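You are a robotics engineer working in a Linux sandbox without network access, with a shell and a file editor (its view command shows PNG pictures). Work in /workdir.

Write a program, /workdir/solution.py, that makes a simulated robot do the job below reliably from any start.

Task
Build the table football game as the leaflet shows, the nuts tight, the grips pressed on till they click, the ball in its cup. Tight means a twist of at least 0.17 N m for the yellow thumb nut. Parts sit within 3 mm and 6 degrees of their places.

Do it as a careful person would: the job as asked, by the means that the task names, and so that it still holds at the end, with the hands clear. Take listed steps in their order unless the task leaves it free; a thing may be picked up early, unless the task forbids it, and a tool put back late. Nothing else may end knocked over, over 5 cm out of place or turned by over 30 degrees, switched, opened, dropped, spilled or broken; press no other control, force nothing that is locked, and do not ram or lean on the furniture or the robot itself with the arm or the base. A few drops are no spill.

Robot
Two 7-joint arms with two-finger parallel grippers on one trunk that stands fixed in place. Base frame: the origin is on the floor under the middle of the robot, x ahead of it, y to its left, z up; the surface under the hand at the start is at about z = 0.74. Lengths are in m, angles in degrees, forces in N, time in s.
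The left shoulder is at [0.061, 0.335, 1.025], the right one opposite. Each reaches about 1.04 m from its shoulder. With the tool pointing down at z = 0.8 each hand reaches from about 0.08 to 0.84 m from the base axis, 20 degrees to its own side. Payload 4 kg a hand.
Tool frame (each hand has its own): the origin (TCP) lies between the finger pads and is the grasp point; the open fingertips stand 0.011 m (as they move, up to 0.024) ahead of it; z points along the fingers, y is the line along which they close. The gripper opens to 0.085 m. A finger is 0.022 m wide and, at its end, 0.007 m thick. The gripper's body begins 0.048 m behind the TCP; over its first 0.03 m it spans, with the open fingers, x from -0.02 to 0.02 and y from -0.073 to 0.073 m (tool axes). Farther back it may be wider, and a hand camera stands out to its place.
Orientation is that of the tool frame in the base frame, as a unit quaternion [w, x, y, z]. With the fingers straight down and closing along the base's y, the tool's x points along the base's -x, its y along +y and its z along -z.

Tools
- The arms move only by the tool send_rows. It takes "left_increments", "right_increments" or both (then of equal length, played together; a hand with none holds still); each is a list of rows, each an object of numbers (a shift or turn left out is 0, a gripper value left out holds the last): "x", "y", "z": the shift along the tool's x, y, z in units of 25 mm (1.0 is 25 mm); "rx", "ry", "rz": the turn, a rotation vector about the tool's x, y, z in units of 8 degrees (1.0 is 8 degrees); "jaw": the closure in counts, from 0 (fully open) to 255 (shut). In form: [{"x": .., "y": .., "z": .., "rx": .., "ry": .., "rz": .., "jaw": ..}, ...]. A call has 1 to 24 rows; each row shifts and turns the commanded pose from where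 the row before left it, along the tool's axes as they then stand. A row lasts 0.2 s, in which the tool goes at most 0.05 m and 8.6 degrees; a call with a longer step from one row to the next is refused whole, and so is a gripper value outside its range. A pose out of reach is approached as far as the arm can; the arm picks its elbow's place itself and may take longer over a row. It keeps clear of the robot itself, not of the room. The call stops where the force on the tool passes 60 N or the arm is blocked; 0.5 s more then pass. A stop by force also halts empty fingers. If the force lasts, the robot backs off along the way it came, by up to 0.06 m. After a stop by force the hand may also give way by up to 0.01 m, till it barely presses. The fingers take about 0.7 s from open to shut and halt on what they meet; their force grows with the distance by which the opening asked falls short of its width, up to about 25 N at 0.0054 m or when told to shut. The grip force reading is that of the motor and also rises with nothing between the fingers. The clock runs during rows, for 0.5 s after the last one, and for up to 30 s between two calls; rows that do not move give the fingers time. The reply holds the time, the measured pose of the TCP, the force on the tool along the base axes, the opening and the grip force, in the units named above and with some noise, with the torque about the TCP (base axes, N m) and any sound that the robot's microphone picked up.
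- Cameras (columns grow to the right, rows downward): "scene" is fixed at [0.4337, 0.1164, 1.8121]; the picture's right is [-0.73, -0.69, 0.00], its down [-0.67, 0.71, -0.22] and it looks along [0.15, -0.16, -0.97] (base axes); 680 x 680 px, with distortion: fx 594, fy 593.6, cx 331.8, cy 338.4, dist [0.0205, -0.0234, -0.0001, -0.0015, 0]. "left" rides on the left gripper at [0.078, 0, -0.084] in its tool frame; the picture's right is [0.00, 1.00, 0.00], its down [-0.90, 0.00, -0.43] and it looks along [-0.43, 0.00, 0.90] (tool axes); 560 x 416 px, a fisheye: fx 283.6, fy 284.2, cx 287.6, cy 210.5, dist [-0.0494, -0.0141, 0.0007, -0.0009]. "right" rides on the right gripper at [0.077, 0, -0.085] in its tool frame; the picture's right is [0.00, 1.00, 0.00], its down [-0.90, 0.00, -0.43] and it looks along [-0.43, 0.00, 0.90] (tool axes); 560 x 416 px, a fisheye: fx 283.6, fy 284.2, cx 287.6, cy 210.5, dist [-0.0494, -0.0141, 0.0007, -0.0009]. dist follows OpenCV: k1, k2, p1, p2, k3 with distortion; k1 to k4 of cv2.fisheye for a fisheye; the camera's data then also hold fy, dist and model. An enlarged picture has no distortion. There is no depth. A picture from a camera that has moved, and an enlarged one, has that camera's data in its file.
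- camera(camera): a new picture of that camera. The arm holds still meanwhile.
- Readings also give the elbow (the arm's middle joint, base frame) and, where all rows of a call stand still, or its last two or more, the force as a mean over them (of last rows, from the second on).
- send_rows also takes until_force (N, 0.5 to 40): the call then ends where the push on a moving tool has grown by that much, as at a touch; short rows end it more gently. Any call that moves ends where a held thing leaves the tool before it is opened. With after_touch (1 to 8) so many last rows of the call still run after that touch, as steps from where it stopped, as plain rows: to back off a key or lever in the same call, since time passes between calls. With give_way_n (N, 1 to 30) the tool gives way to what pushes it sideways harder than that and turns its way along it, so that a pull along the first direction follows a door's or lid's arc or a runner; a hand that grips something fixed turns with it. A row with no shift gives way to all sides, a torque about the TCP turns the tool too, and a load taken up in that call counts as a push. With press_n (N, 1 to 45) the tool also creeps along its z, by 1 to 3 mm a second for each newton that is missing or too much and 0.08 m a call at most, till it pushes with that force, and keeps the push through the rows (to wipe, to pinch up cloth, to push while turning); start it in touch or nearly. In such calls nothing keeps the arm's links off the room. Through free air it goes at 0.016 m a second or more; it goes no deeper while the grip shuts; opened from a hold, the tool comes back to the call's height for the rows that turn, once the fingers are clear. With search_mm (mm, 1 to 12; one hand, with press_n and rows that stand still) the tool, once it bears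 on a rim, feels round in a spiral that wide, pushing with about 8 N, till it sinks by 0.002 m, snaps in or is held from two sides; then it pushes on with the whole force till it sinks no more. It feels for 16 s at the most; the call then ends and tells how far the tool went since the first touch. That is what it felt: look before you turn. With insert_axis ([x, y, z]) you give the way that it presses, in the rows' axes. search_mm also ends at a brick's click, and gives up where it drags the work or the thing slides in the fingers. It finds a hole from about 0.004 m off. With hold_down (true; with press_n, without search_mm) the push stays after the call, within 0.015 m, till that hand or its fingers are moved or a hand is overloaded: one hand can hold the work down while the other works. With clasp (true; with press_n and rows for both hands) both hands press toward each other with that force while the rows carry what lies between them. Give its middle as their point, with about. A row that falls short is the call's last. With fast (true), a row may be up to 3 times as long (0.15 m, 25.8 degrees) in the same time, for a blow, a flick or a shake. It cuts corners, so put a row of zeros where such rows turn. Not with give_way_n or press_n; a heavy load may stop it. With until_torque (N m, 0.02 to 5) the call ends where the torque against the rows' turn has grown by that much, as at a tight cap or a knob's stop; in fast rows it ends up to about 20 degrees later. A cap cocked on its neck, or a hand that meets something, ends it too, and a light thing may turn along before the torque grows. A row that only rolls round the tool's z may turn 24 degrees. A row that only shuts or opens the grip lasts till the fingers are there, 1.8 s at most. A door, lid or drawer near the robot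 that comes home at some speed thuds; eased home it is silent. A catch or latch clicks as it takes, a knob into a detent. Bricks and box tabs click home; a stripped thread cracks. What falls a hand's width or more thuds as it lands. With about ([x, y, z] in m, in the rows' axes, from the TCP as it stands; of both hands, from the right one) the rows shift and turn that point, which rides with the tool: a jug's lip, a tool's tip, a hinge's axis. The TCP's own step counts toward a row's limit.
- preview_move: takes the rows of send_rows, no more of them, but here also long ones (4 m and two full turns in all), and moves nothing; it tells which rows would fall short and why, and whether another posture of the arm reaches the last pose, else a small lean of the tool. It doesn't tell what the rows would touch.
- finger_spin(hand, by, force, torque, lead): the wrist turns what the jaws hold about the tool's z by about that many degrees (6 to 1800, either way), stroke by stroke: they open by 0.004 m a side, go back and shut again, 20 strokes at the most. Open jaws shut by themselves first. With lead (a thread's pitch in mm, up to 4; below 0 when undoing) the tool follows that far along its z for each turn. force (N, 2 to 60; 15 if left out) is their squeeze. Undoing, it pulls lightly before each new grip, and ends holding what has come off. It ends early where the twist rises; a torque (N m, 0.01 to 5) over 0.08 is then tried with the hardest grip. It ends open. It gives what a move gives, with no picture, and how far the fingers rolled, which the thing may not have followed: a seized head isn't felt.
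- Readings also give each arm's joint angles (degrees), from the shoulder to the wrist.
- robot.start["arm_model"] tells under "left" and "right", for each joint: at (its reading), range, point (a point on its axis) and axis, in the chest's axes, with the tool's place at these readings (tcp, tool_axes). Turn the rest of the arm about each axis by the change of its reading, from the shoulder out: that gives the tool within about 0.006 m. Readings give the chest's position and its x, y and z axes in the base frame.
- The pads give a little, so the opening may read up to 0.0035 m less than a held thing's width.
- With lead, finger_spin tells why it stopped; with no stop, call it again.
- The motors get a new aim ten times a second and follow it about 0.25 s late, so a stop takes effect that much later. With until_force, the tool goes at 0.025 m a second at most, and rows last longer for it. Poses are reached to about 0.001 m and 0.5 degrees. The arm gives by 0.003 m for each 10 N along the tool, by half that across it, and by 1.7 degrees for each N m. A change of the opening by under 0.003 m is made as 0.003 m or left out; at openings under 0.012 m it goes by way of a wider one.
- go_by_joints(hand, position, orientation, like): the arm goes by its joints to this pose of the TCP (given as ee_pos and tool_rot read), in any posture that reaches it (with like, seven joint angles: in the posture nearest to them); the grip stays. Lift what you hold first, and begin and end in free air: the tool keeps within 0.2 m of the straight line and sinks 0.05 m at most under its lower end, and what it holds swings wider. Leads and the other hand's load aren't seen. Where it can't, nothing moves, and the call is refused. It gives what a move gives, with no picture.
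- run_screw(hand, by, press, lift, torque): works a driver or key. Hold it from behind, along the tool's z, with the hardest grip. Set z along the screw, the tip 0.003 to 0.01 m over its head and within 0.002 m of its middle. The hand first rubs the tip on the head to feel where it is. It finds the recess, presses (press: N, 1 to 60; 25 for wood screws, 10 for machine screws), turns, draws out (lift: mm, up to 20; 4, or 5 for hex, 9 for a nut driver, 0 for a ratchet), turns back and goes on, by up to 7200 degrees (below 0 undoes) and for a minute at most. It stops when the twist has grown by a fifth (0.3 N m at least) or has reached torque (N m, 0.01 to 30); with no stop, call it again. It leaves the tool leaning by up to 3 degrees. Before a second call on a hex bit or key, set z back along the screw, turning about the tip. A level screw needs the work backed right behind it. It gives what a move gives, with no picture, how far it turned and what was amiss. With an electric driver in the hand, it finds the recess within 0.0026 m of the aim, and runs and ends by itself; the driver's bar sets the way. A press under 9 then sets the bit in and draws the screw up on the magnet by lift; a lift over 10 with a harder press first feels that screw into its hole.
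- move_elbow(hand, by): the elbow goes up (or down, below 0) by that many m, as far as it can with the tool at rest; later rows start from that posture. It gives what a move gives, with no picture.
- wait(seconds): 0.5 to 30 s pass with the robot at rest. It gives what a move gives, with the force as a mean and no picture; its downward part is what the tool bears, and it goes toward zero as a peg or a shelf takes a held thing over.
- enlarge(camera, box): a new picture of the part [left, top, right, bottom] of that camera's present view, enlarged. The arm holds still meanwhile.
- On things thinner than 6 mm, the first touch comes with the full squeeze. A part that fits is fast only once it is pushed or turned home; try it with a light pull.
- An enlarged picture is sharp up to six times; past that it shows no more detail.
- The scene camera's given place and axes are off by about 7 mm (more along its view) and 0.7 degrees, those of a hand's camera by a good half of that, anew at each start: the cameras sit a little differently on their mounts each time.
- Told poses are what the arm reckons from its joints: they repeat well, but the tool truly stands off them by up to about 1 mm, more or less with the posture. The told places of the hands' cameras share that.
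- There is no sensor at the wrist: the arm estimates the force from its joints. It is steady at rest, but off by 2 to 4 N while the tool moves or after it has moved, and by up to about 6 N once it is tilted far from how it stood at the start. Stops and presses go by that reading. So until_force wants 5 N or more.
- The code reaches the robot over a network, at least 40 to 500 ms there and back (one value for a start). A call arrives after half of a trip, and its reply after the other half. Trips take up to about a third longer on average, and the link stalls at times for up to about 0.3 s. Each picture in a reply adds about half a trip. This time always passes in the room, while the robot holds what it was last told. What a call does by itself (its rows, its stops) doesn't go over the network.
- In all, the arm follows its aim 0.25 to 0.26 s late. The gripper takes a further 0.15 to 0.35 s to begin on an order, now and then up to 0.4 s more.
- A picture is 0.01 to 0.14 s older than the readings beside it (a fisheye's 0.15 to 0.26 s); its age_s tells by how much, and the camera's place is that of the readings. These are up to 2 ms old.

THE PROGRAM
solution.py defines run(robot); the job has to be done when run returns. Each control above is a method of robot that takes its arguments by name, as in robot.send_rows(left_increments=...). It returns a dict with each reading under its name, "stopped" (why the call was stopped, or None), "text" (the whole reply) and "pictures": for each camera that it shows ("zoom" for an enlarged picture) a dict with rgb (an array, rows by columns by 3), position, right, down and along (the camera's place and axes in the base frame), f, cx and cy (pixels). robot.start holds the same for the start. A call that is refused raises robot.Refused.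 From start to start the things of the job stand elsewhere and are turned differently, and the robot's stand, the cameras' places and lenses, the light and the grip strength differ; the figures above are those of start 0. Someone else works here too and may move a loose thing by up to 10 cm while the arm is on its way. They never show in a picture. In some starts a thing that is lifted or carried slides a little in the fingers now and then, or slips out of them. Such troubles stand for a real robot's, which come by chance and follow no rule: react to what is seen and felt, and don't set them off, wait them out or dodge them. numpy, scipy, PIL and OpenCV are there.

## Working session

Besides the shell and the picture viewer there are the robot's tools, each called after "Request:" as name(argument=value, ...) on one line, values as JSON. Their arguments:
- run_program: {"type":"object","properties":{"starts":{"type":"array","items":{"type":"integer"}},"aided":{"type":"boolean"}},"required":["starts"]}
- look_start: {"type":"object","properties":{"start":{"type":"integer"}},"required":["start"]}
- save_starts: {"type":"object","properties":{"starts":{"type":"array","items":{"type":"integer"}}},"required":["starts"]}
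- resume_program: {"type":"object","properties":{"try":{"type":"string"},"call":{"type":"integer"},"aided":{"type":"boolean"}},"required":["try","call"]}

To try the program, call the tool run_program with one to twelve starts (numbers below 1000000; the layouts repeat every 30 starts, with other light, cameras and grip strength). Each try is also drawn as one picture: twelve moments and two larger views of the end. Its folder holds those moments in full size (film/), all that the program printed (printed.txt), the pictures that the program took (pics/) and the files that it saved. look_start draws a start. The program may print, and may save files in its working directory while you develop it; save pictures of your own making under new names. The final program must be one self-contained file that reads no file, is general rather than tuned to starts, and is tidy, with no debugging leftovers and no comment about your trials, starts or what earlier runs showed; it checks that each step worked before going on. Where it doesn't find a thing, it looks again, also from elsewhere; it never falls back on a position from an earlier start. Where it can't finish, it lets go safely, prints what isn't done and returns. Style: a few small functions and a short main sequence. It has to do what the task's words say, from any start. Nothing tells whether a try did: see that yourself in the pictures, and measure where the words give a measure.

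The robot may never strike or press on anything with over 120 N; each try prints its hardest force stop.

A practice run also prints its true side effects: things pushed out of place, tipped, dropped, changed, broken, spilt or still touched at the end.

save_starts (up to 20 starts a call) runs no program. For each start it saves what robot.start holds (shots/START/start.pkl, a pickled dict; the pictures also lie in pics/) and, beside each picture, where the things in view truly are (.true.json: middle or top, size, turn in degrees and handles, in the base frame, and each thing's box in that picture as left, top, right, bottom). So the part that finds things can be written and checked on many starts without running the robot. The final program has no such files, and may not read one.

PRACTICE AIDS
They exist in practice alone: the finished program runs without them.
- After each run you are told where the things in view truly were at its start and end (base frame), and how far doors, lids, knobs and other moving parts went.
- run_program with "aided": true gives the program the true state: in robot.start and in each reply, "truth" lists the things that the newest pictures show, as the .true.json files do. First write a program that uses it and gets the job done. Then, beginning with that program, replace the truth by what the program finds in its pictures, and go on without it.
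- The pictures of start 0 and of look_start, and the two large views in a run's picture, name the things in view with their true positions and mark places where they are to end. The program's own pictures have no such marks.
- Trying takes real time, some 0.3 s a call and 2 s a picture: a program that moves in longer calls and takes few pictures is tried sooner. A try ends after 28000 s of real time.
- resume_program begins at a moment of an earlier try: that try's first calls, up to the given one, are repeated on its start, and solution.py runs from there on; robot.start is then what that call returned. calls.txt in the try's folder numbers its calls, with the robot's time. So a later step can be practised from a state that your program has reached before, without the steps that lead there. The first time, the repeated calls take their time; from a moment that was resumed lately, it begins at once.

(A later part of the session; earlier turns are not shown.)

```bash
cd /workdir && cat dev/a_base.py dev/b_vision.py dev/c_models.py
```

```text
import numpy as np
import cv2
from scipy.spatial.transform import Rotation

TABLE = 0.74
UP = np.array([0.0, 0.0, 1.0])


# ---------------------------------------------------------------- poses (4 x 4 matrices)

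def shift(x=0.0, y=0.0, z=0.0):
    pose = np.eye(4)
    pose[:3, 3] = x, y, z
    return pose


def turn(x=0.0, y=0.0, z=0.0):
    """The pose of a rotation vector given in degrees."""
    pose = np.eye(4)
    pose[:3, :3] = cv2.Rodrigues(np.radians(np.array([x, y, z], float)))[0]
    return pose


def inv(pose):
    return np.linalg.inv(pose)


def apply(pose, points):
    return np.asarray(points, float) @ pose[:3, :3].T + pose[:3, 3]


def rotvec(pose):
    return Rotation.from_matrix(pose[:3, :3]).as_rotvec(degrees=True)


def wrap(angle, period=360.0):
    return (angle + period / 2) % period - period / 2


def slant(pose):
    """The rotation vector that takes the pose's z axis off the vertical."""
    axis = pose[:3, 2] * np.sign(pose[2, 2])
    across = np.cross(UP, axis)
    return across * np.degrees(np.arccos(min(1.0, axis[2]))) / max(np.linalg.norm(across), 1e-9)


def heading(pose):
    """Where the pose's x axis points once it is set upright."""
    upright = turn(*-slant(pose)) @ pose
    return np.degrees(np.arctan2(upright[1, 0], upright[0, 0]))


def downward(point, yaw=0.0, lean=0.0):
    """A tool pose with the fingers down, the camera toward yaw, the wrist leaning that way."""
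    return shift(*point) @ turn(z=yaw) @ turn(y=lean) @ turn(x=180)


def gap(a, b):
    return np.linalg.norm(a[:3, 3] - b[:3, 3]), np.linalg.norm(rotvec(inv(a) @ b))


# ---------------------------------------------------------------- arms

class Arm:
    def __init__(self, robot, side):
        self.robot, self.side = robot, side
        self.sign = 1 if side == "left" else -1
        model, start = robot.start["arm_model"][side], robot.start
        chest = shift(*start["chest position"])
        chest[:3, :3] = np.transpose(start["chest axes"])
        self.points = apply(chest, model["point"])
        self.axes = np.array(model["axis"]) @ chest[:3, :3].T
        self.zero, self.limits = np.array(model["at"]), np.array(model["range"])
        self.shoulder = self.points[1]
        self.take(start)
        self.home = self.aim = self.pose

    def take(self, reply):
        self.reply = reply
        w, x, y, z = reply[self.side + "_tool_rot"]
        self.pose = shift(*reply[self.side + "_ee_pos"])
        self.pose[:3, :3] = Rotation.from_quat([x, y, z, w]).as_matrix()
        self.joints = np.array(reply[self.side + "_joint angles"])
        self.force = np.array(reply[self.side + "_force"])
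        self.opening = reply[self.side + "_opening"]
        return reply

    def forward(self, joints):
        """The tool's pose at these joint angles, and its Jacobian."""
        chain, points, axes = np.eye(4), [], []
        for point, axis, angle in zip(self.points, self.axes, joints - self.zero):
            points.append(apply(chain, point))
            axes.append(chain[:3, :3] @ axis)
            link = turn(*axis * angle)
            link[:3, 3] = point - link[:3, :3] @ point
            chain = chain @ link
        pose = chain @ self.home
        return pose, np.vstack([np.cross(axes, pose[:3, 3] - points).T, np.transpose(axes)])

    def posture(self, pose, bend=22.0, margin=8.0):
        """Joint angles with the elbow up and a little out that reach the pose, or None."""
        wrist = apply(pose, [0, 0, -0.31]) - self.shoulder
        if not 0.3 < np.linalg.norm(wrist) < 0.735:
            return None
        bearing = np.degrees(np.arctan2(wrist[1], wrist[0]))
        roll = self.sign * wrap(bearing - heading(pose))
        joints = np.array([-self.sign * bearing - 10, 45, -20, 65, 15, 75, roll])
        free = [0, 1, 3, 4, 5, 6]
        for _ in range(30):
            now, jacobian = self.forward(joints)
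            error = np.r_[pose[:3, 3] - now[:3, 3], np.radians(rotvec(pose @ inv(now)))]
            if np.abs(error).max() < 2e-4:
                joints = wrap(joints)
                inside = (joints > self.limits[:, 0] + margin) & (joints < self.limits[:, 1] - margin)
                return joints if inside.all() and joints[3] > bend else None
            step = np.degrees(np.linalg.lstsq(jacobian[:, free], error, rcond=1e-3)[0])
            joints[free] += step * min(1, 20 / np.abs(step).max())
        return None

    def rows(self, target, step, swing=8.0):
        """Rows along a straight line, turning the way round that the wrist allows."""
        start = self.aim
        spin = wrap(heading(target) - heading(start))
        if abs(spin) > 45 and (joints := self.posture(target, 0, 0)) is not None:
            wanted = -self.sign * (joints - self.joints)[[0, 6]].sum()
            spin = wanted + wrap(spin - wanted)
        way, lean = target[:3, 3] - start[:3, 3], slant(target) - slant(start)
        count = int(max(1, np.ceil(np.linalg.norm(way) / step), np.ceil((abs(spin) + np.linalg.norm(lean)) / swing)))
        rows, last = [], start
        for part in np.arange(1, count + 1) / count:
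            pose = turn(*slant(start) + lean * part) @ downward([0, 0, 0], heading(start) + spin * part)
            pose[:3, 3] = start[:3, 3] + way * part
            change, last = inv(last) @ pose, pose
            values = np.r_[change[:3, 3] / 0.025, rotvec(change) / 8]
            rows.append(dict(zip(("x", "y", "z", "rx", "ry", "rz"), values.tolist())))
        return rows

    def send(self, rows, **options):
        return self.take(self.robot.send_rows(**{self.side + "_increments": rows}, **options))

    def move(self, *targets, step=0.045, **options):
        """Go through the poses in straight lines; tells whether the last was reached."""
        rows = []
        for target in targets:
            rows += self.rows(target, step)
            self.aim = target
        rows += [] if options else [{}, {}]
        for first in range(0, len(rows), 24):
            if self.send(rows[first:first + 24], **options)["stopped"]:
                break
        distance, angle = gap(self.pose, self.aim)
        if self.reply["stopped"] or distance > 0.004 or angle > 2:
            self.aim = self.pose
            return False
        return True

    def swing(self, target):
        """Go by the joints, into the usual posture."""
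        x, y, z, w = Rotation.from_matrix(target[:3, :3]).as_quat()
        self.take(self.robot.go_by_joints(hand=self.side, position=target[:3, 3].tolist(),
                                          orientation=[w, x, y, z], like=self.posture(target, 0, 0).tolist()))
        self.aim = target

    def jaws(self, opening):
        self.send([{"jaw": int(np.clip(round((0.0853 - opening) / 0.000334), 0, 255))}])


# ---------------------------------------------------------------- pictures and model fitting

COLOURS = ["table", "red", "blue", "green", "yellow", "dark", "white", "wood", "hidden"]


def tint(rgb, colour):
    """How much each pixel is of this colour: about 1 if it is, about 0 on the table."""
    r, g, b = np.moveaxis(rgb, -1, 0)
    total = r + g + b + 0.12
    if colour == "red":
        return np.clip(3.0 * (r - g - np.maximum(g - b, 0)) / total, 0, 1)
    if colour == "blue":
        return np.clip(4.5 * (b - np.maximum(r, g)) / total, 0, 1)
    if colour == "green":
        return np.clip(5.0 * (g - np.maximum(r, b)) / total, 0, 1)
    if colour == "yellow":
        return np.clip(4.0 * (np.minimum(r, g) - b) / total, 0, 1)
    if colour == "wood":
        return np.clip(7.0 * (np.minimum(r, 1.2 * g) - b) / total, 0, 1)
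    if colour == "white":
        return np.clip(1.5 - 4.0 * (rgb.max(-1) - rgb.min(-1)) / total, 0, 1) * np.clip(total - 0.5, 0, 1)
    return np.clip(0.9 - 1.1 * rgb.max(-1) + np.clip(5.0 * (b - r) / total, -0.3, 0.4), 0, 1)


class View:
    """An enlarged picture, in units of the table's colour, with its camera's pose."""

    def __init__(self, picture, balance, mount, blind=()):
        self.rgb = (picture["rgb"] / balance).astype(np.float32)
        self.focal, self.centre = picture["f"], np.array([picture["cx"], picture["cy"]])
        self.pose = camera_pose(picture) @ mount
        self.blind = list(blind)

    def project(self, points):
        local = apply(inv(self.pose), points)
        return local[..., :2] / np.maximum(local[..., 2:], 0.01) * self.focal + self.centre

    def ground(self, pixels, height):
        """Where these pixels' rays meet a level plane."""
        flat = (np.asarray(pixels, float) - self.centre) / self.focal
        rays = np.concatenate([flat, np.ones_like(flat[..., :1])], -1) @ self.pose[:3, :3].T
        return self.pose[:3, 3] + rays * (height - self.pose[2, 3]) / np.minimum(rays[..., 2:], -0.01)

    def draw(self, solids):
        """A picture of colour numbers, higher solids over lower ones."""
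        labels = np.zeros(self.rgb.shape[:2], np.uint8)
        for colour, corners in sorted(list(solids) + self.blind, key=lambda solid: solid[1][:, 2].max()):
            hull = cv2.convexHull(np.clip(self.project(corners) * 8, -1e5, 1e5).astype(np.int32))
            cv2.fillConvexPoly(labels, hull, COLOURS.index(colour), shift=3)
        return labels

    def outline(self, solids, around=()):
        """Points on the visible colour borders of the solids, their normals in the picture and colours."""
        labels = self.draw(list(solids) + list(around))
        points, normals, colours = [], [], []
        for colour, corners in solids:
            pixels = self.project(corners)
            ring = cv2.convexHull(pixels.astype(np.float32), returnPoints=False)[:, 0]
            sides = pixels[np.roll(ring, -1)] - pixels[ring]
            lengths = np.linalg.norm(sides, axis=1) + 1e-9
            ends = np.cumsum(lengths)
            along = np.arange(min(2, ends[-1] / 2), ends[-1], max(4, ends[-1] / 600))
            side = np.searchsorted(ends, along)
            part = (1 - (ends[side] - along) / lengths[side])[:, None]
            points.append(corners[ring[side]] * (1 - part) + corners[np.roll(ring, -1)[side]] * part)
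            normals.append(sides[side, ::-1] * [1, -1] / lengths[side, None])
            colours.append(np.full(len(side), COLOURS.index(colour)))
        points, normals, colours = map(np.concatenate, (points, normals, colours))
        pixels = self.project(points)
        inner, outer, further = (sample(labels, pixels + normals * reach, cv2.INTER_NEAREST)
                                 for reach in (-1.0, 2.0, 4.0))
        hidden = COLOURS.index("hidden")
        keep = (inner == colours) & (outer != colours) & (colours != hidden) & (further != hidden)
        keep &= ((pixels > 4) & (pixels < np.array(labels.shape[::-1]) - 5)).all(1)
        return points[keep], normals[keep], colours[keep]

    def edges(self, points, normals, colours, reach):
        """How far along its normal the picture has each border, and whether it has one."""
        steps = np.arange(-reach - 3, reach + 4)
        strips = sample(self.rgb, self.project(points)[:, None] + normals[:, None] * steps[:, None])
        match = np.zeros(strips.shape[:2])
        for number in np.unique(colours):
            match[colours == number] = tint(strips[colours == number], COLOURS[number])
        drop = np.maximum(match[:, :-4], match[:, 1:-3]) - np.minimum(match[:, 3:-1], match[:, 4:])
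        places = steps[2:-2]
        best = np.argmax(drop * (1 - 0.3 * np.abs(places) / (reach + 1)), 1)
        slope = np.linalg.norm(strips[:, 3:-1] - strips[:, 1:-3], axis=2)
        weight = slope ** 3 * (np.abs(places - places[best, None]) <= 2) * (drop > 0.5 * drop.max(1)[:, None]) + 1e-12
        return weight @ places / weight.sum(1), drop[np.arange(len(best)), best] > 0.25


def camera_pose(picture):
    pose = shift(*picture["position"])
    pose[:3, :3] = Rotation.from_matrix(np.c_[picture["right"], picture["down"], picture["along"]]).as_matrix()
    return pose


def sample(image, pixels, mode=cv2.INTER_LINEAR):
    grid = pixels.reshape(len(pixels), -1, 2).astype(np.float32)
    values = cv2.remap(image, grid, None, mode, borderMode=cv2.BORDER_REPLICATE)
    return values.reshape(pixels.shape[:-1] + image.shape[2:])


def placed(solids, pose):
    return [(colour, apply(pose, corners)) for colour, corners in solids]


def nudge(change):
    return shift(*change[:3]) @ turn(*np.degrees(change[3:6]))


def fit(views, solids, guess, freedom, around=(), search=0.006, mount_freedom=None):
    """The pose near the guess at which the solids' outline lies on the pictures' edges.

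    freedom says how far the pose may stray along and about its own axes (mm, degrees). Gives the
    pose, the share of the outline that was found, and the shift of the camera if that is let free.
    """
    units = np.repeat([1e-3, np.pi / 180], 3)
    stiffness = 1 / (np.r_[freedom, mount_freedom or [1e-6] * 6] * np.tile(units, 2)) ** 2
    change, told, share = np.zeros(12), [view.pose for view in views], 0.0
    for stage in (1, 0.7, 0.4, 0.2, 0.1, 0.1):
        pose = guess @ nudge(change)
        slopes, misses, reaches, total = [], [], [], 0
        for view, camera in zip(views, told):
            view.pose = camera @ nudge(change[6:])
            points, normals, colours = view.outline(placed(solids, pose), around)
            total += len(points)
            if len(points) == 0:
                continue
            seen = apply(inv(view.pose), points)
            reach = int(np.clip(stage * search * view.focal / np.median(seen[:, 2]), 3, 60))
            miss, found = view.edges(points, normals, colours, reach)
            pull = np.c_[normals, -(normals * seen[:, :2]).sum(1) / seen[:, 2]] * view.focal / seen[:, 2:]
            own = pull @ (inv(pose) @ view.pose)[:3, :3].T
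            slope = np.c_[own, np.cross(apply(inv(pose), points), own), -pull, -np.cross(seen, pull)]
            slopes.append(slope[found]), misses.append(miss[found]), reaches.append(np.full(found.sum(), reach))
        if sum(map(len, misses)) < 8:
            return guess, 0.0, np.eye(4)
        slope, miss, reach = map(np.concatenate, (slopes, misses, reaches))
        step = np.zeros(12)
        for softness in (1.0, 0.6, 0.4, 0.3, 0.3):
            weight = 0.4 / (1 + ((miss - slope @ step) / (softness * reach)) ** 2) ** 2
            step = np.linalg.solve(slope.T * weight @ slope + np.diag(stiffness),
                                   slope.T * weight @ miss - stiffness * change)
        change += step
        share = np.sum(np.abs(miss - slope @ step) < 0.6 * reach) / total
    return guess @ nudge(change), share, nudge(change[6:])


# ---------------------------------------------------------------- shapes (convex solids, given in mm)

def box(colour, x, y, z):
    return colour, np.array([[a, b, c] for a in x for b in y for c in z]) / 1000


def lathe(colour, profile, at=(0, 0, 0), axis=2, sides=20):
    """A round solid from pairs of (place along the axis, radius)."""
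    angles = (np.arange(sides) + 0.5) * 2 * np.pi / sides
    rings = [np.c_[radius * np.cos(angles), radius * np.sin(angles), np.full(sides, place)]
             for place, radius in profile]
    return colour, (np.roll(np.vstack(rings), axis - 2, axis=1) + at) / 1000


def cabinet_shape():
    solids = [box("wood", (-181, 181), (-92, 92), (0, 11.9)), box("green", (-140, 140), (-80, 80), (12,)),
              lathe("white", [(12.01, 25.9)], sides=32), lathe("green", [(12.02, 23.6)], sides=32),
              box("white", (-1.1, 1.1), (-80, 80), (12.03,)), lathe("dark", [(42, 13.5), (54, 13.5)], (0, -108, 0))]
    for side, colour in ((-1, "red"), (1, "blue")):
        solids += [box("white", (side * 109, side * 140), (-37.3, 37.3), (12.01,)),
                   box(colour, (side * 111.4, side * 138.4), (-35, 35), (12.02,)),
                   box("wood", (-152, 152), (side * 80, side * 92), (12, 64))]
        solids += [box("wood", (side * 140, side * 152), (half * 31.5, half * 92), (12, 64)) for half in (-1, 1)]
    return solids
```

```bash
cd /workdir && cat solution.py | sed -n '340,420p'; cat dev/dbg.py dev/dims.py dev/v.py; cat dev/d2.py dev/d3.py; cat shots/0/pics/000_scene.true.json | head -c 5000
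```

```text
import pickle,time
def show(a,tag=''):
    r=a.reply
    r=dict(r);r['stopped']=r['stopped'] and r['stopped'][:90]
    extra=[l[:330] for l in r['text'].split('\n') if not l.startswith(('left_','right_','time_s','chest','left joints','right joints','stopped'))]
    d=(a.pose[:3,3]-a.aim[:3,3])*1000
    print(tag,a.side[0],a.pose[:3,3].round(4),'off',d.round(1),'%.1fdeg'%gap(a.pose,a.aim)[1],'F',a.force,'T',r[a.side+'_torque'],'o',a.opening,r[a.side+'_grasp_force'],'J',a.joints.round().astype(int),r['stopped'],'t',r['time_s'],*extra)
def snap(a,name,box=None):
    if box is None: p=a.robot.camera(camera=a.side)['pictures'][a.side]
    else: p=a.robot.enlarge(camera=a.side,box=[int(b) for b in box])['pictures']['zoom']
    p=dict(p);p['tool']=a.pose;p['opening']=a.opening;p['side']=a.side
    pickle.dump(p,open(name+'.pkl','wb'))
    return p
import sys,pickle; sys.path.insert(0,'/workdir/dev')
exec(open('/workdir/dev/a_base.py').read());exec(open('/workdir/dev/b_vision.py').read());exec(open('/workdir/dev/c_models.py').read())
def ld(n,d='runs/006_start23'): return pickle.load(open(f'/workdir/{d}/{n}.pkl','rb'))
BL=[box('hidden',(-13,13),(s*41,s*56),(-30,13)) for s in (1,-1)]+[box('hidden',(-20,20),(s*30,s*76),(-80,-22)) for s in (1,-1)]+[box('hidden',(-40,38),(-45,45),(-120,-55))]
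def mk(p,bal,mount=np.eye(4)): return View(p,np.array(bal),mount,placed(BL,p['tool']))
def overlay(v,solids,around=(),k=1):
    im=np.clip(v.rgb*[215,195,160],0,255).astype('u1')[:,:,::-1].copy()
    im=cv2.resize(im,None,fx=k,fy=k,interpolation=cv2.INTER_CUBIC)
    P,n,c=v.outline(solids,around)
    if len(P):
        m,f=v.edges(P,n,c,3)
        for u,mm,ff in zip((v.project(P)+0.5)*k-0.5,m,f):
            cv2.circle(im,tuple(np.round(u*8).astype(int)),6,(255,255,0) if ff and abs(mm)<1.5 else (255,0,255),-1,shift=3)
    return im
def fitdims(views,build,d,pose,fixed=(),posefree=(1,1,0,0,0,1),cam=False,reaches=(10,8,6,4,3,3,3,3),around=()):
    keys=[k for k in d if k not in fixed]; mount=np.eye(4)
    for reach in reaches:
        S=placed(build(d),pose); Js=[];ms=[]
        dS=[]
        for k in keys:
            e=dict(d);e[k]+=0.01;dS.append(placed(build(e),pose))
        for v in views:
            P,n,c=v.outline(S,around)
            if not len(P):continue
            m,f=v.edges(P,n,c,reach)
            V=np.vstack([s[1] for s in S])
            # derivative of each sample through the hull edge that it lies on
            A=[];B=[];o=0
            for col,cs in S:
                r=cv2.convexHull(v.project(cs).astype('f4'),returnPoints=False)[:,0];A+=list(r+o);B+=list(np.roll(r,-1)+o);o+=len(cs)
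            A=np.array(A);B=np.array(B);E=V[B]-V[A]
            t=np.clip(((P[:,None]-V[A][None])*E).sum(2)/((E**2).sum(1)+1e-18),0,1)
            dist=np.linalg.norm(V[A][None]+t[...,None]*E-P[:,None],axis=2);j=dist.argmin(1);t=t[np.arange(len(j)),j][:,None]
            u0=v.project(P);cols=[]
            for s2 in dS:
                W=np.vstack([s[1] for s in s2])-V
                cols.append(((v.project(P+W[A[j]]*(1-t)+W[B[j]]*t)-u0)*n).sum(1)/0.01)
            for i in range(6):
                e=np.zeros(6);e[i]=1e-5 if i<3 else np.radians(0.01)
                cols.append(((v.project(apply(pose@nudge(e)@inv(pose),P))-u0)*n).sum(1)/0.01*posefree[i])
            for i in range(6):
                e=np.zeros(6);e[i]=1e-5 if i<3 else np.radians(0.01)
                cols.append(((v.project(apply(v.pose@inv(nudge(e))@inv(v.pose),P))-u0)*n).sum(1)/0.01*cam)
            Js.append(np.array(cols).T[f]);ms.append(m[f])
        J=np.vstack(Js);m=np.concatenate(ms);x=np.zeros(J.shape[1])
        for _ in range(6):
            w=1/(1+((m-J@x)/(0.35*reach))**2)**2;Hs=J.T*w@J+np.eye(len(x))*0.5;x=np.linalg.solve(Hs,J.T*w@m)
        for k,dx in zip(keys,x): d[k]+=dx
        u=np.repeat([1e-3,np.pi/180],3)
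        pose=pose@nudge(x[-12:-6]*u);mount=mount@nudge(x[-6:]*u)
        for v in views: v.pose=v.pose@nudge(x[-6:]*u)
    sd=np.sqrt(np.diag(np.linalg.inv(Hs)))
    print('n',len(m),'med',np.median(np.abs(m)).round(2),' '.join(f'{k}={d[k]:.2f}({s:.2f})' for k,s in zip(keys,sd)))
    print('pose',pose[:3,3].round(4),rotvec(pose).round(2),'mount',(mount[:3,3]*1000).round(2),rotvec(mount).round(2))
    return pose,mount
def tile(ims,c):
    ims=list(ims)
    while len(ims)%c: ims.append(ims[0]*0)
    cv2.imwrite('/workdir/dev/v.png',np.vstack([np.hstack(ims[i:i+c]) for i in range(0,len(ims),c)]))
import sys,pickle,cv2,numpy as np,os
def load(f):
    if f.endswith('.pkl'): return pickle.load(open(f,'rb'))['rgb'][:,:,::-1]
    return cv2.imread(f)
d=sys.argv[1]; cols=int(sys.argv[2]); S=int(sys.argv[3]); ims=[]
for n in sys.argv[4:]:
    f=os.path.join(d,n if '.' in n else n+'.pkl')
    im=load(f); k=S/max(im.shape[:2]); im=cv2.resize(im,None,fx=k,fy=k,interpolation=cv2.INTER_AREA if k<1 else cv2.INTER_CUBIC)
    o=np.zeros((S,S,3),np.uint8); o[:im.shape[0],:im.shape[1]]=im[:S,:S]; cv2.putText(o,os.path.basename(n),(4,16),0,0.5,(255,0,255),1); ims.append(o)
while len(ims)%cols: ims.append(ims[0]*0)
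cv2.imwrite('/workdir/dev/v.png',np.vstack([np.hstack(ims[i:i+cols]) for i in range(0,len(ims),cols)]))
exec(open('/workdir/dev/dims.py').read())
from rect import rect
bal=(205,187,155)
def goal(d):
    g=type('o',(),d)
    S=[box('red',(-21,21),(-g.w,g.w),(g.h-3,g.h)),box('red',(g.s*21,g.s*18),(-g.w,g.w),(0,g.h))]
    for s in (1,-1):
        S+=[box('red',(-21,21),(s*g.w,s*g.wi),(0,g.h)),box('red',(-g.s*21,-g.s*g.f1),(s*g.wi,s*g.W),(0,g.h)),box('red',(-g.s*g.f2,-g.s*g.f3),(s*g.wi,s*g.W),(0,g.h))]
    return S
V=[mk(ld(f'goal{i}'),bal) for i in range(6)]
best=None
for s in (1,-1):
    d=dict(s=s,w=30.5,wi=27.5,W=37,h=52,f1=18,f2=5,f3=2)
    p,sh,_=fit(V,goal(d),shift(0.648,-0.403,0.74)@turn(z=-95),[5,5,1e-3,1e-3,1e-3,5],mount_freedom=[4,4,4,.5,.5,.5]);print(s,sh)
    V=[mk(ld(f'goal{i}'),bal) for i in range(6)]
    if best is None or sh>best[0]:best=(sh,d,p,_)
_,d,p,M=best;V=[mk(ld(f'goal{i}'),bal,M) for i in range(6)]
p,m=fitdims(V,goal,d,p,fixed=['s','h','W'],cam=True);M=M@m;print(M[:3,3],rotvec(M))
ims=[overlay(V[i],placed(goal(d),p)) for i in (0,3)]
def bar(d):
    g=type('o',(),d)
    S=[lathe('dark',[(0,g.pr),(g.ph-0.5,g.pr),(g.ph,g.pr-0.5)],(0,s*g.py,0)) for s in (1,-1)]
    for i in range(-2,3): S.append(lathe('red',[(-g.bl,g.br-2),(-g.bl+2,g.br),(g.bl-2,g.br),(g.bl,g.br-2)],(0,g.o+i*g.bs,g.bz),axis=1))
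    return S
V=[mk(ld(f'bar{i}'),bal,M) for i in range(5)]
d=dict(pr=6.5,ph=34,py=52,bl=6,br=7,o=0,bs=13,bz=28)
p,_=fitdims(V,bar,d,shift(0.471,-0.205,0.74)@turn(z=29),reaches=(15,10,8,6,4,3,3,3))
ims+=[overlay(V[i],placed(bar(d),p)) for i in (1,3)]
def grip(d):
    g=type('o',(),d)
    return [lathe('red',[(-25,g.r),(g.c,g.r),(g.e,g.r2)],(0,0,g.z),axis=0,sides=8)]
V=[mk(ld(f'grip{i}'),bal,M) for i in range(5)]
for a in (-22,158):
    d=dict(r=10,c=21,e=25,r2=7.5,z=9.2)
    p,_=fitdims(V,grip,d,shift(0.557,-0.307,0.74)@turn(z=a),reaches=(20,15,10,8,6,4,3,3,3))
ims+=[overlay(V[i],placed(grip(d),p)) for i in (1,4)]
def nut(d):
    g=type('o',(),d)
    return [lathe('yellow',[(g.h0,g.r),(g.h1,g.r)]),lathe('yellow',[(0,g.r0),(g.h0,g.r0)])]
V=[mk(ld(n),bal,M) for n in ('grip4','goal3','goal4','grip5','bar4','goal5')]
P=V[0].ground([104*560/420,350*560/420],0.748);print(P)
d=dict(h0=4,h1=12,r=11,r0=6)
p,_=fitdims(V,nut,d,shift(P[0],P[1],0.74),reaches=(15,10,8,6,4,3,3,3),posefree=(1,1,0,0,0,0))
ims+=[overlay(V[0],placed(nut(d),p))]
ML=pickle.load(open('dev/mountL23.pkl','rb'))
def rail(d):
    g=type('o',(),d);return [box('dark',(-g.l,g.l),(-g.w,g.w),(0,g.h))]
V=[mk(ld(n),bal,ML) for n in ('rail0','rail1','rail2','rail3','cab0','cab1','cab6','cabt0')]
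d=dict(l=152,w=7,h=12)
p,_=fitdims(V,rail,d,shift(0.51,0.076,0.74)@turn(z=-88),reaches=(10,8,6,4,3,3,3))
ims+=[overlay(V[3],placed(rail(d),p))]
pickle.dump(M,open('dev/mountR23.pkl','wb'))
ims=[cv2.resize(i,(400,400),interpolation=cv2.INTER_AREA) for i in ims]
top=np.vstack([np.hstack(ims[:4]),np.hstack(ims[4:])])
F=shift(0.6762,0.0875,0.74)@turn(z=-87.86)
a=rect(ld('cab0'),F@shift(z=0.0636),(-160,160),(-130,-70),5,ML)
b=rect(ld('rail2'),p@shift(z=0.012),(-160,160),(-15,15),5,ML)
c=rect(ld('end0'),shift(0.675,0.334,0.7955),(-160,160),(-55,20),5,ML)
cv2.imwrite('dev/v.png',np.vstack([top,a,b,c]))
exec(open('/workdir/dev/dims.py').read())
from rect import rect,tri
bal=(205,187,155)
ML=pickle.load(open('dev/mountL23.pkl','rb'));MR=pickle.load(open('dev/mountR23.pkl','rb'))
def rod(d,c,men):
    g=type('o',(),d);S=[]
    for x in men:
        S+=[box(c,(x-g.tx,x+g.tx),(-g.ty,g.ty),(g.t0,g.t1)),lathe(c,[(g.t1,g.hr),(g.h1-3,g.hr),(g.h1,g.hr-2)],(x,0,0),sides=10),
            box('white',(x-6,x+6),(-4,4),(g.s0,g.t0)),box(c,(x-g.lx,x+g.lx),(-g.ly,g.ly),(g.f1,g.s0)),box(c,(x-g.fx,x+g.fx),(-g.fy,g.fy),(g.f0,g.f1))]
    S+=[lathe('dark',[(s*g.c0,g.cr),(s*g.c1,g.cr)],axis=0,sides=12) for s in (1,-1)]
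    S.append(lathe(c,[(g.p0,g.pr),(g.p1,g.pr)],axis=0,sides=12))
    return S
def rack(d):
    S=[]
    for c,men,y,a in (('blue',(-d['a'],0,d['a']),-66,0),('red',(-d['b'],d['b']),-26,180),('blue',(-d['b'],d['b']),26,0),('red',(-d['a'],0,d['a']),66,180)):
        S+=placed(rod(d,c,men),shift(0,y/1000,d['z']/1000)@turn(z=a))
    S.append(lathe('dark',[(d['k0'],d['kr']),(d['k1'],d['kr'])],(-d['kx'],0,0)))
    S.append(lathe('white',[(d['bz']+9.5*np.sin(t),9.5*np.cos(t)) for t in np.radians(np.arange(0,90,15))],(-d['kx'],0,0)))
    return S
d=dict(a=48,b=30,z=56,tx=7.5,ty=5.3,t0=-12,t1=6,hr=4.7,h1=16,s0=-20,lx=4,ly=3.5,f1=-33,fx=5.5,fy=5,f0=-43,c0=57.5,c1=62.5,cr=5.5,p0=116,p1=133,pr=3.1,k0=42,k1=52,kr=13.5,kx=102,bz=55.5)
V=[mk(ld(n),bal,ML) for n in ('rack0','rack2','rack3','rack4','end0','end1','end2')]
p,_=fitdims(V,rack,d,shift(0.675,0.36,0.74),reaches=(8,6,5,4,3,3,3))
ims=[overlay(V[i],placed(rack(d),p)) for i in (3,5)]
def pads(d):
    g=type('o',(),d);S=[]
    for s in (1,-1):
        S.append(('dark',np.array([[x,s*y,z] for x in (-g.x,g.x) for y,z in ((g.y,g.t),(g.y+g.k,g.t),(g.y+g.k2,g.t-25),(g.y,g.t-25))])/1000))
    return S
for names,M in ((('rack0','rack2','rack3','cabt3'),ML),):
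    V=[]
    for n in names:
        q=ld(n);v=View(q,np.array(bal),M);v.pose=inv(q['tool'])@v.pose;V.append(v)
    d=dict(x=11,y=42.6,t=11,k=7,k2=9)
    im=cv2.resize(overlay(V[2],pads(d),k=3)[1100:1500,300:700],(560,560));ims.append(im)
tile(ims,3)
{"time_s": 0.0, "things": [{"name": "football cabinet", "centre": [0.683, -0.043, 0.784], "size": [0.362, 0.214, 0.088], "yaw": -88.0, "tilt": 0, "foot_top_z": [0.74, 0.828], "box": [190, 211, 391, 408]}, {"name": "red defence rod", "centre": [0.663, 0.234, 0.783], "size": [0.011, 0.06, 0.247], "yaw": -90.0, "tilt": 90, "foot_top_z": [0.753, 0.812], "box": [142, 381, 245, 482]}, {"name": "blue attack rod", "centre": [0.686, 0.194, 0.783], "size": [0.011, 0.06, 0.247], "yaw": 90.0, "tilt": 90, "foot_top_z": [0.753, 0.812], "box": [151, 356, 242, 447]}, {"name": "red attack rod", "centre": [0.663, 0.326, 0.783], "size": [0.011, 0.06, 0.247], "yaw": -90.0, "tilt": 90, "foot_top_z": [0.753, 0.812], "box": [103, 420, 207, 524]}, {"name": "blue defence rod", "centre": [0.686, 0.286, 0.783], "size": [0.011, 0.06, 0.247], "yaw": 90.0, "tilt": 90, "foot_top_z": [0.753, 0.812], "box": [111, 395, 214, 496]}, {"name": "red goal", "centre": [0.89, -0.215, 0.766], "size": [0.042, 0.074, 0.052], "yaw": 156.0, "tilt": 0, "foot_top_z": [0.74, 0.792], "box": [258, 157, 300, 201]}, {"name": "red score bar", "centre": [0.501, -0.505, 0.757], "size": [0.014, 0.118, 0.035], "yaw": -135.0, "tilt": 0, "foot_top_z": [0.74, 0.775], "box": [522, 173, 542, 237]}, {"name": "top rail", "centre": [0.464, -0.017, 0.746], "size": [0.304, 0.014, 0.012], "yaw": 95.0, "tilt": 0, "foot_top_z": [0.74, 0.752], "box": [331, 337, 429, 471]}, {"name": "blue goal", "centre": [0.548, -0.305, 0.766], "size": [0.042, 0.074, 0.052], "yaw": 161.0, "tilt": 0, "foot_top_z":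 [0.74, 0.792], "box": [422, 237, 469, 281]}, {"name": "blue score bar", "centre": [0.464, -0.246, 0.757], "size": [0.014, 0.118, 0.035], "yaw": -31.0, "tilt": 0, "foot_top_z": [0.74, 0.775], "box": [428, 300, 493, 327]}, {"name": "top rail", "centre": [0.533, -0.057, 0.746], "size": [0.304, 0.014, 0.012], "yaw": -92.0, "tilt": 0, "foot_top_z": [0.74, 0.752], "box": [331, 303, 422, 391]}, {"name": "small ball", "centre": [0.573, 0.26, 0.795], "size": [0.019, 0.019, 0.019], "yaw": -90.0, "tilt": 0, "foot_top_z": [0.786, 0.805], "box": [214, 473, 226, 485]}, {"name": "red rod grip", "centre": [0.788, -0.298, 0.749], "size": [0.02, 0.02, 0.05], "yaw": -80.0, "tilt": 90, "foot_top_z": [0.736, 0.762], "box": [336, 177, 362, 198]}, {"name": "blue rod grip", "centre": [0.712, -0.348, 0.749], "size": [0.02, 0.02, 0.05], "yaw": 60.0, "tilt": 90, "foot_top_z": [0.736, 0.762], "box": [387, 181, 404, 208]}, {"name": "red rod grip", "centre": [0.622, -0.45, 0.749], "size": [0.02, 0.02, 0.05], "yaw": -70.0, "tilt": 90, "foot_top_z": [0.736, 0.762], "box": [450, 178, 478, 196]}, {"name": "blue rod grip", "centre": [0.529, -0.41, 0.749], "size": [0.02, 0.02, 0.05], "yaw": 81.0, "tilt": 90, "foot_top_z": [0.736, 0.762], "box": [477, 219, 501, 245]}]}
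```

View /workdir/dev/v.png

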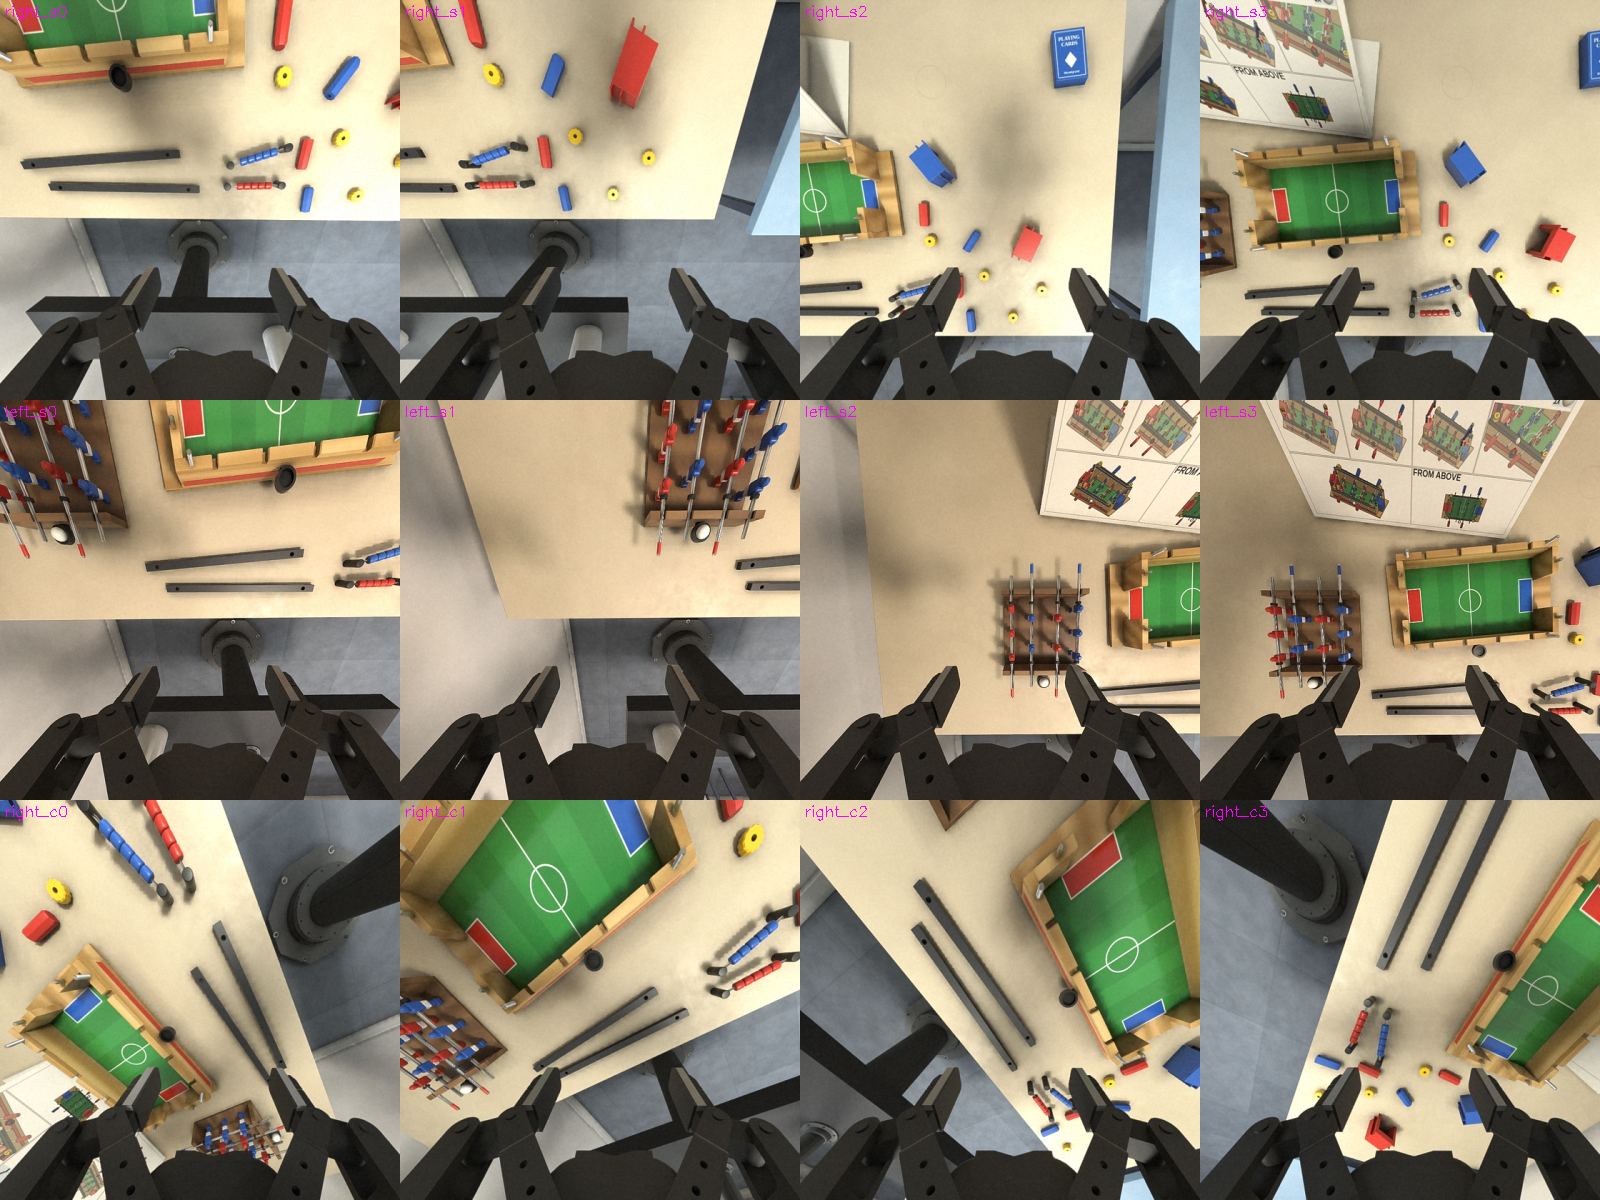

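View /workdir/start0/pics/000_scene.png

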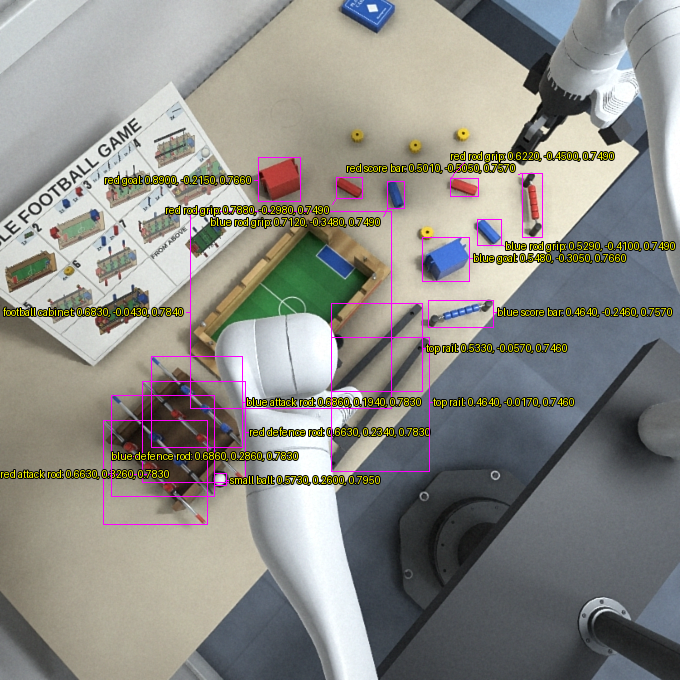

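```bash
cd /workdir && tail -45 solution.py; python3 dev/v.py runs 4 400 $(for s in 0 5 8 17 18 21 26 16; do echo 008_start$s/right_s3.pkl; done) $(for s in 0 17 18 21; do echo 008_start$s/left_s3.pkl; done)
```

```text
        rows += [] if options else [{}, {}]
        for first in range(0, len(rows), 24):
            if self.send(rows[first:first + 24], **options)["stopped"]:
                break
        distance, angle = gap(self.pose, self.aim)
        if self.reply["stopped"] or distance > 0.004 or angle > 2:
            self.aim = self.pose
            return False
        return True

    def swing(self, target):
        """Go by the joints, into the usual posture."""
        x, y, z, w = Rotation.from_matrix(target[:3, :3]).as_quat()
        self.take(self.robot.go_by_joints(hand=self.side, position=target[:3, 3].tolist(),
                                          orientation=[w, x, y, z], like=self.posture(target, 0, 0).tolist()))
        self.aim = target

    def jaws(self, opening):
        self.send([{"jaw": int(np.clip(round((0.0853 - opening) / 0.000334), 0, 255))}])
import pickle,time
def show(a,tag=''):
    r=a.reply
    r=dict(r);r['stopped']=r['stopped'] and r['stopped'][:90]
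    extra=[l[:330] for l in r['text'].split('\n') if not l.startswith(('left_','right_','time_s','chest','left joints','right joints','stopped'))]
    d=(a.pose[:3,3]-a.aim[:3,3])*1000
    print(tag,a.side[0],a.pose[:3,3].round(4),'off',d.round(1),'%.1fdeg'%gap(a.pose,a.aim)[1],'F',a.force,'T',r[a.side+'_torque'],'o',a.opening,r[a.side+'_grasp_force'],'J',a.joints.round().astype(int),r['stopped'],'t',r['time_s'],*extra)
def snap(a,name,box=None):
    if box is None: p=a.robot.camera(camera=a.side)['pictures'][a.side]
    else: p=a.robot.enlarge(camera=a.side,box=[int(b) for b in box])['pictures']['zoom']
    p=dict(p);p['tool']=a.pose;p['opening']=a.opening;p['side']=a.side
    pickle.dump(p,open(name+'.pkl','wb'))
    return p
def run(robot):
    L=Arm(robot,'left');R=Arm(robot,'right')
    P={L:[(0.50,0.12,0),(0.50,0.50,0),(0.70,0.42,-20),(0.70,0.15,-20)],R:[(0.50,-0.12,0),(0.50,-0.42,0),(0.70,-0.42,-20),(0.70,-0.15,-20)]}
    L.swing(downward([0.38,0.55,1.02],0))
    for a in (R,L):
        for i,(x,y,lean) in enumerate(P[a]):
            T=downward([x,y,1.0],0,lean)
            if i==0:a.swing(T)
            a.move(T);snap(a,f'{a.side}_s{i}',[90,0,470,380])
        for i,(x,y,yaw) in enumerate(((0.60,0.0,-120),(0.60,0.0,-30),(0.60,0.0,60),(0.62,0.15,120))):
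            T=downward([x,y*a.sign+0.03,0.95],-yaw*a.sign)
            a.move(T);show(a);snap(a,f'{a.side}_c{i}',[90,0,470,380])
        a.move(downward([0.38,a.sign*0.55,1.02],0))
```

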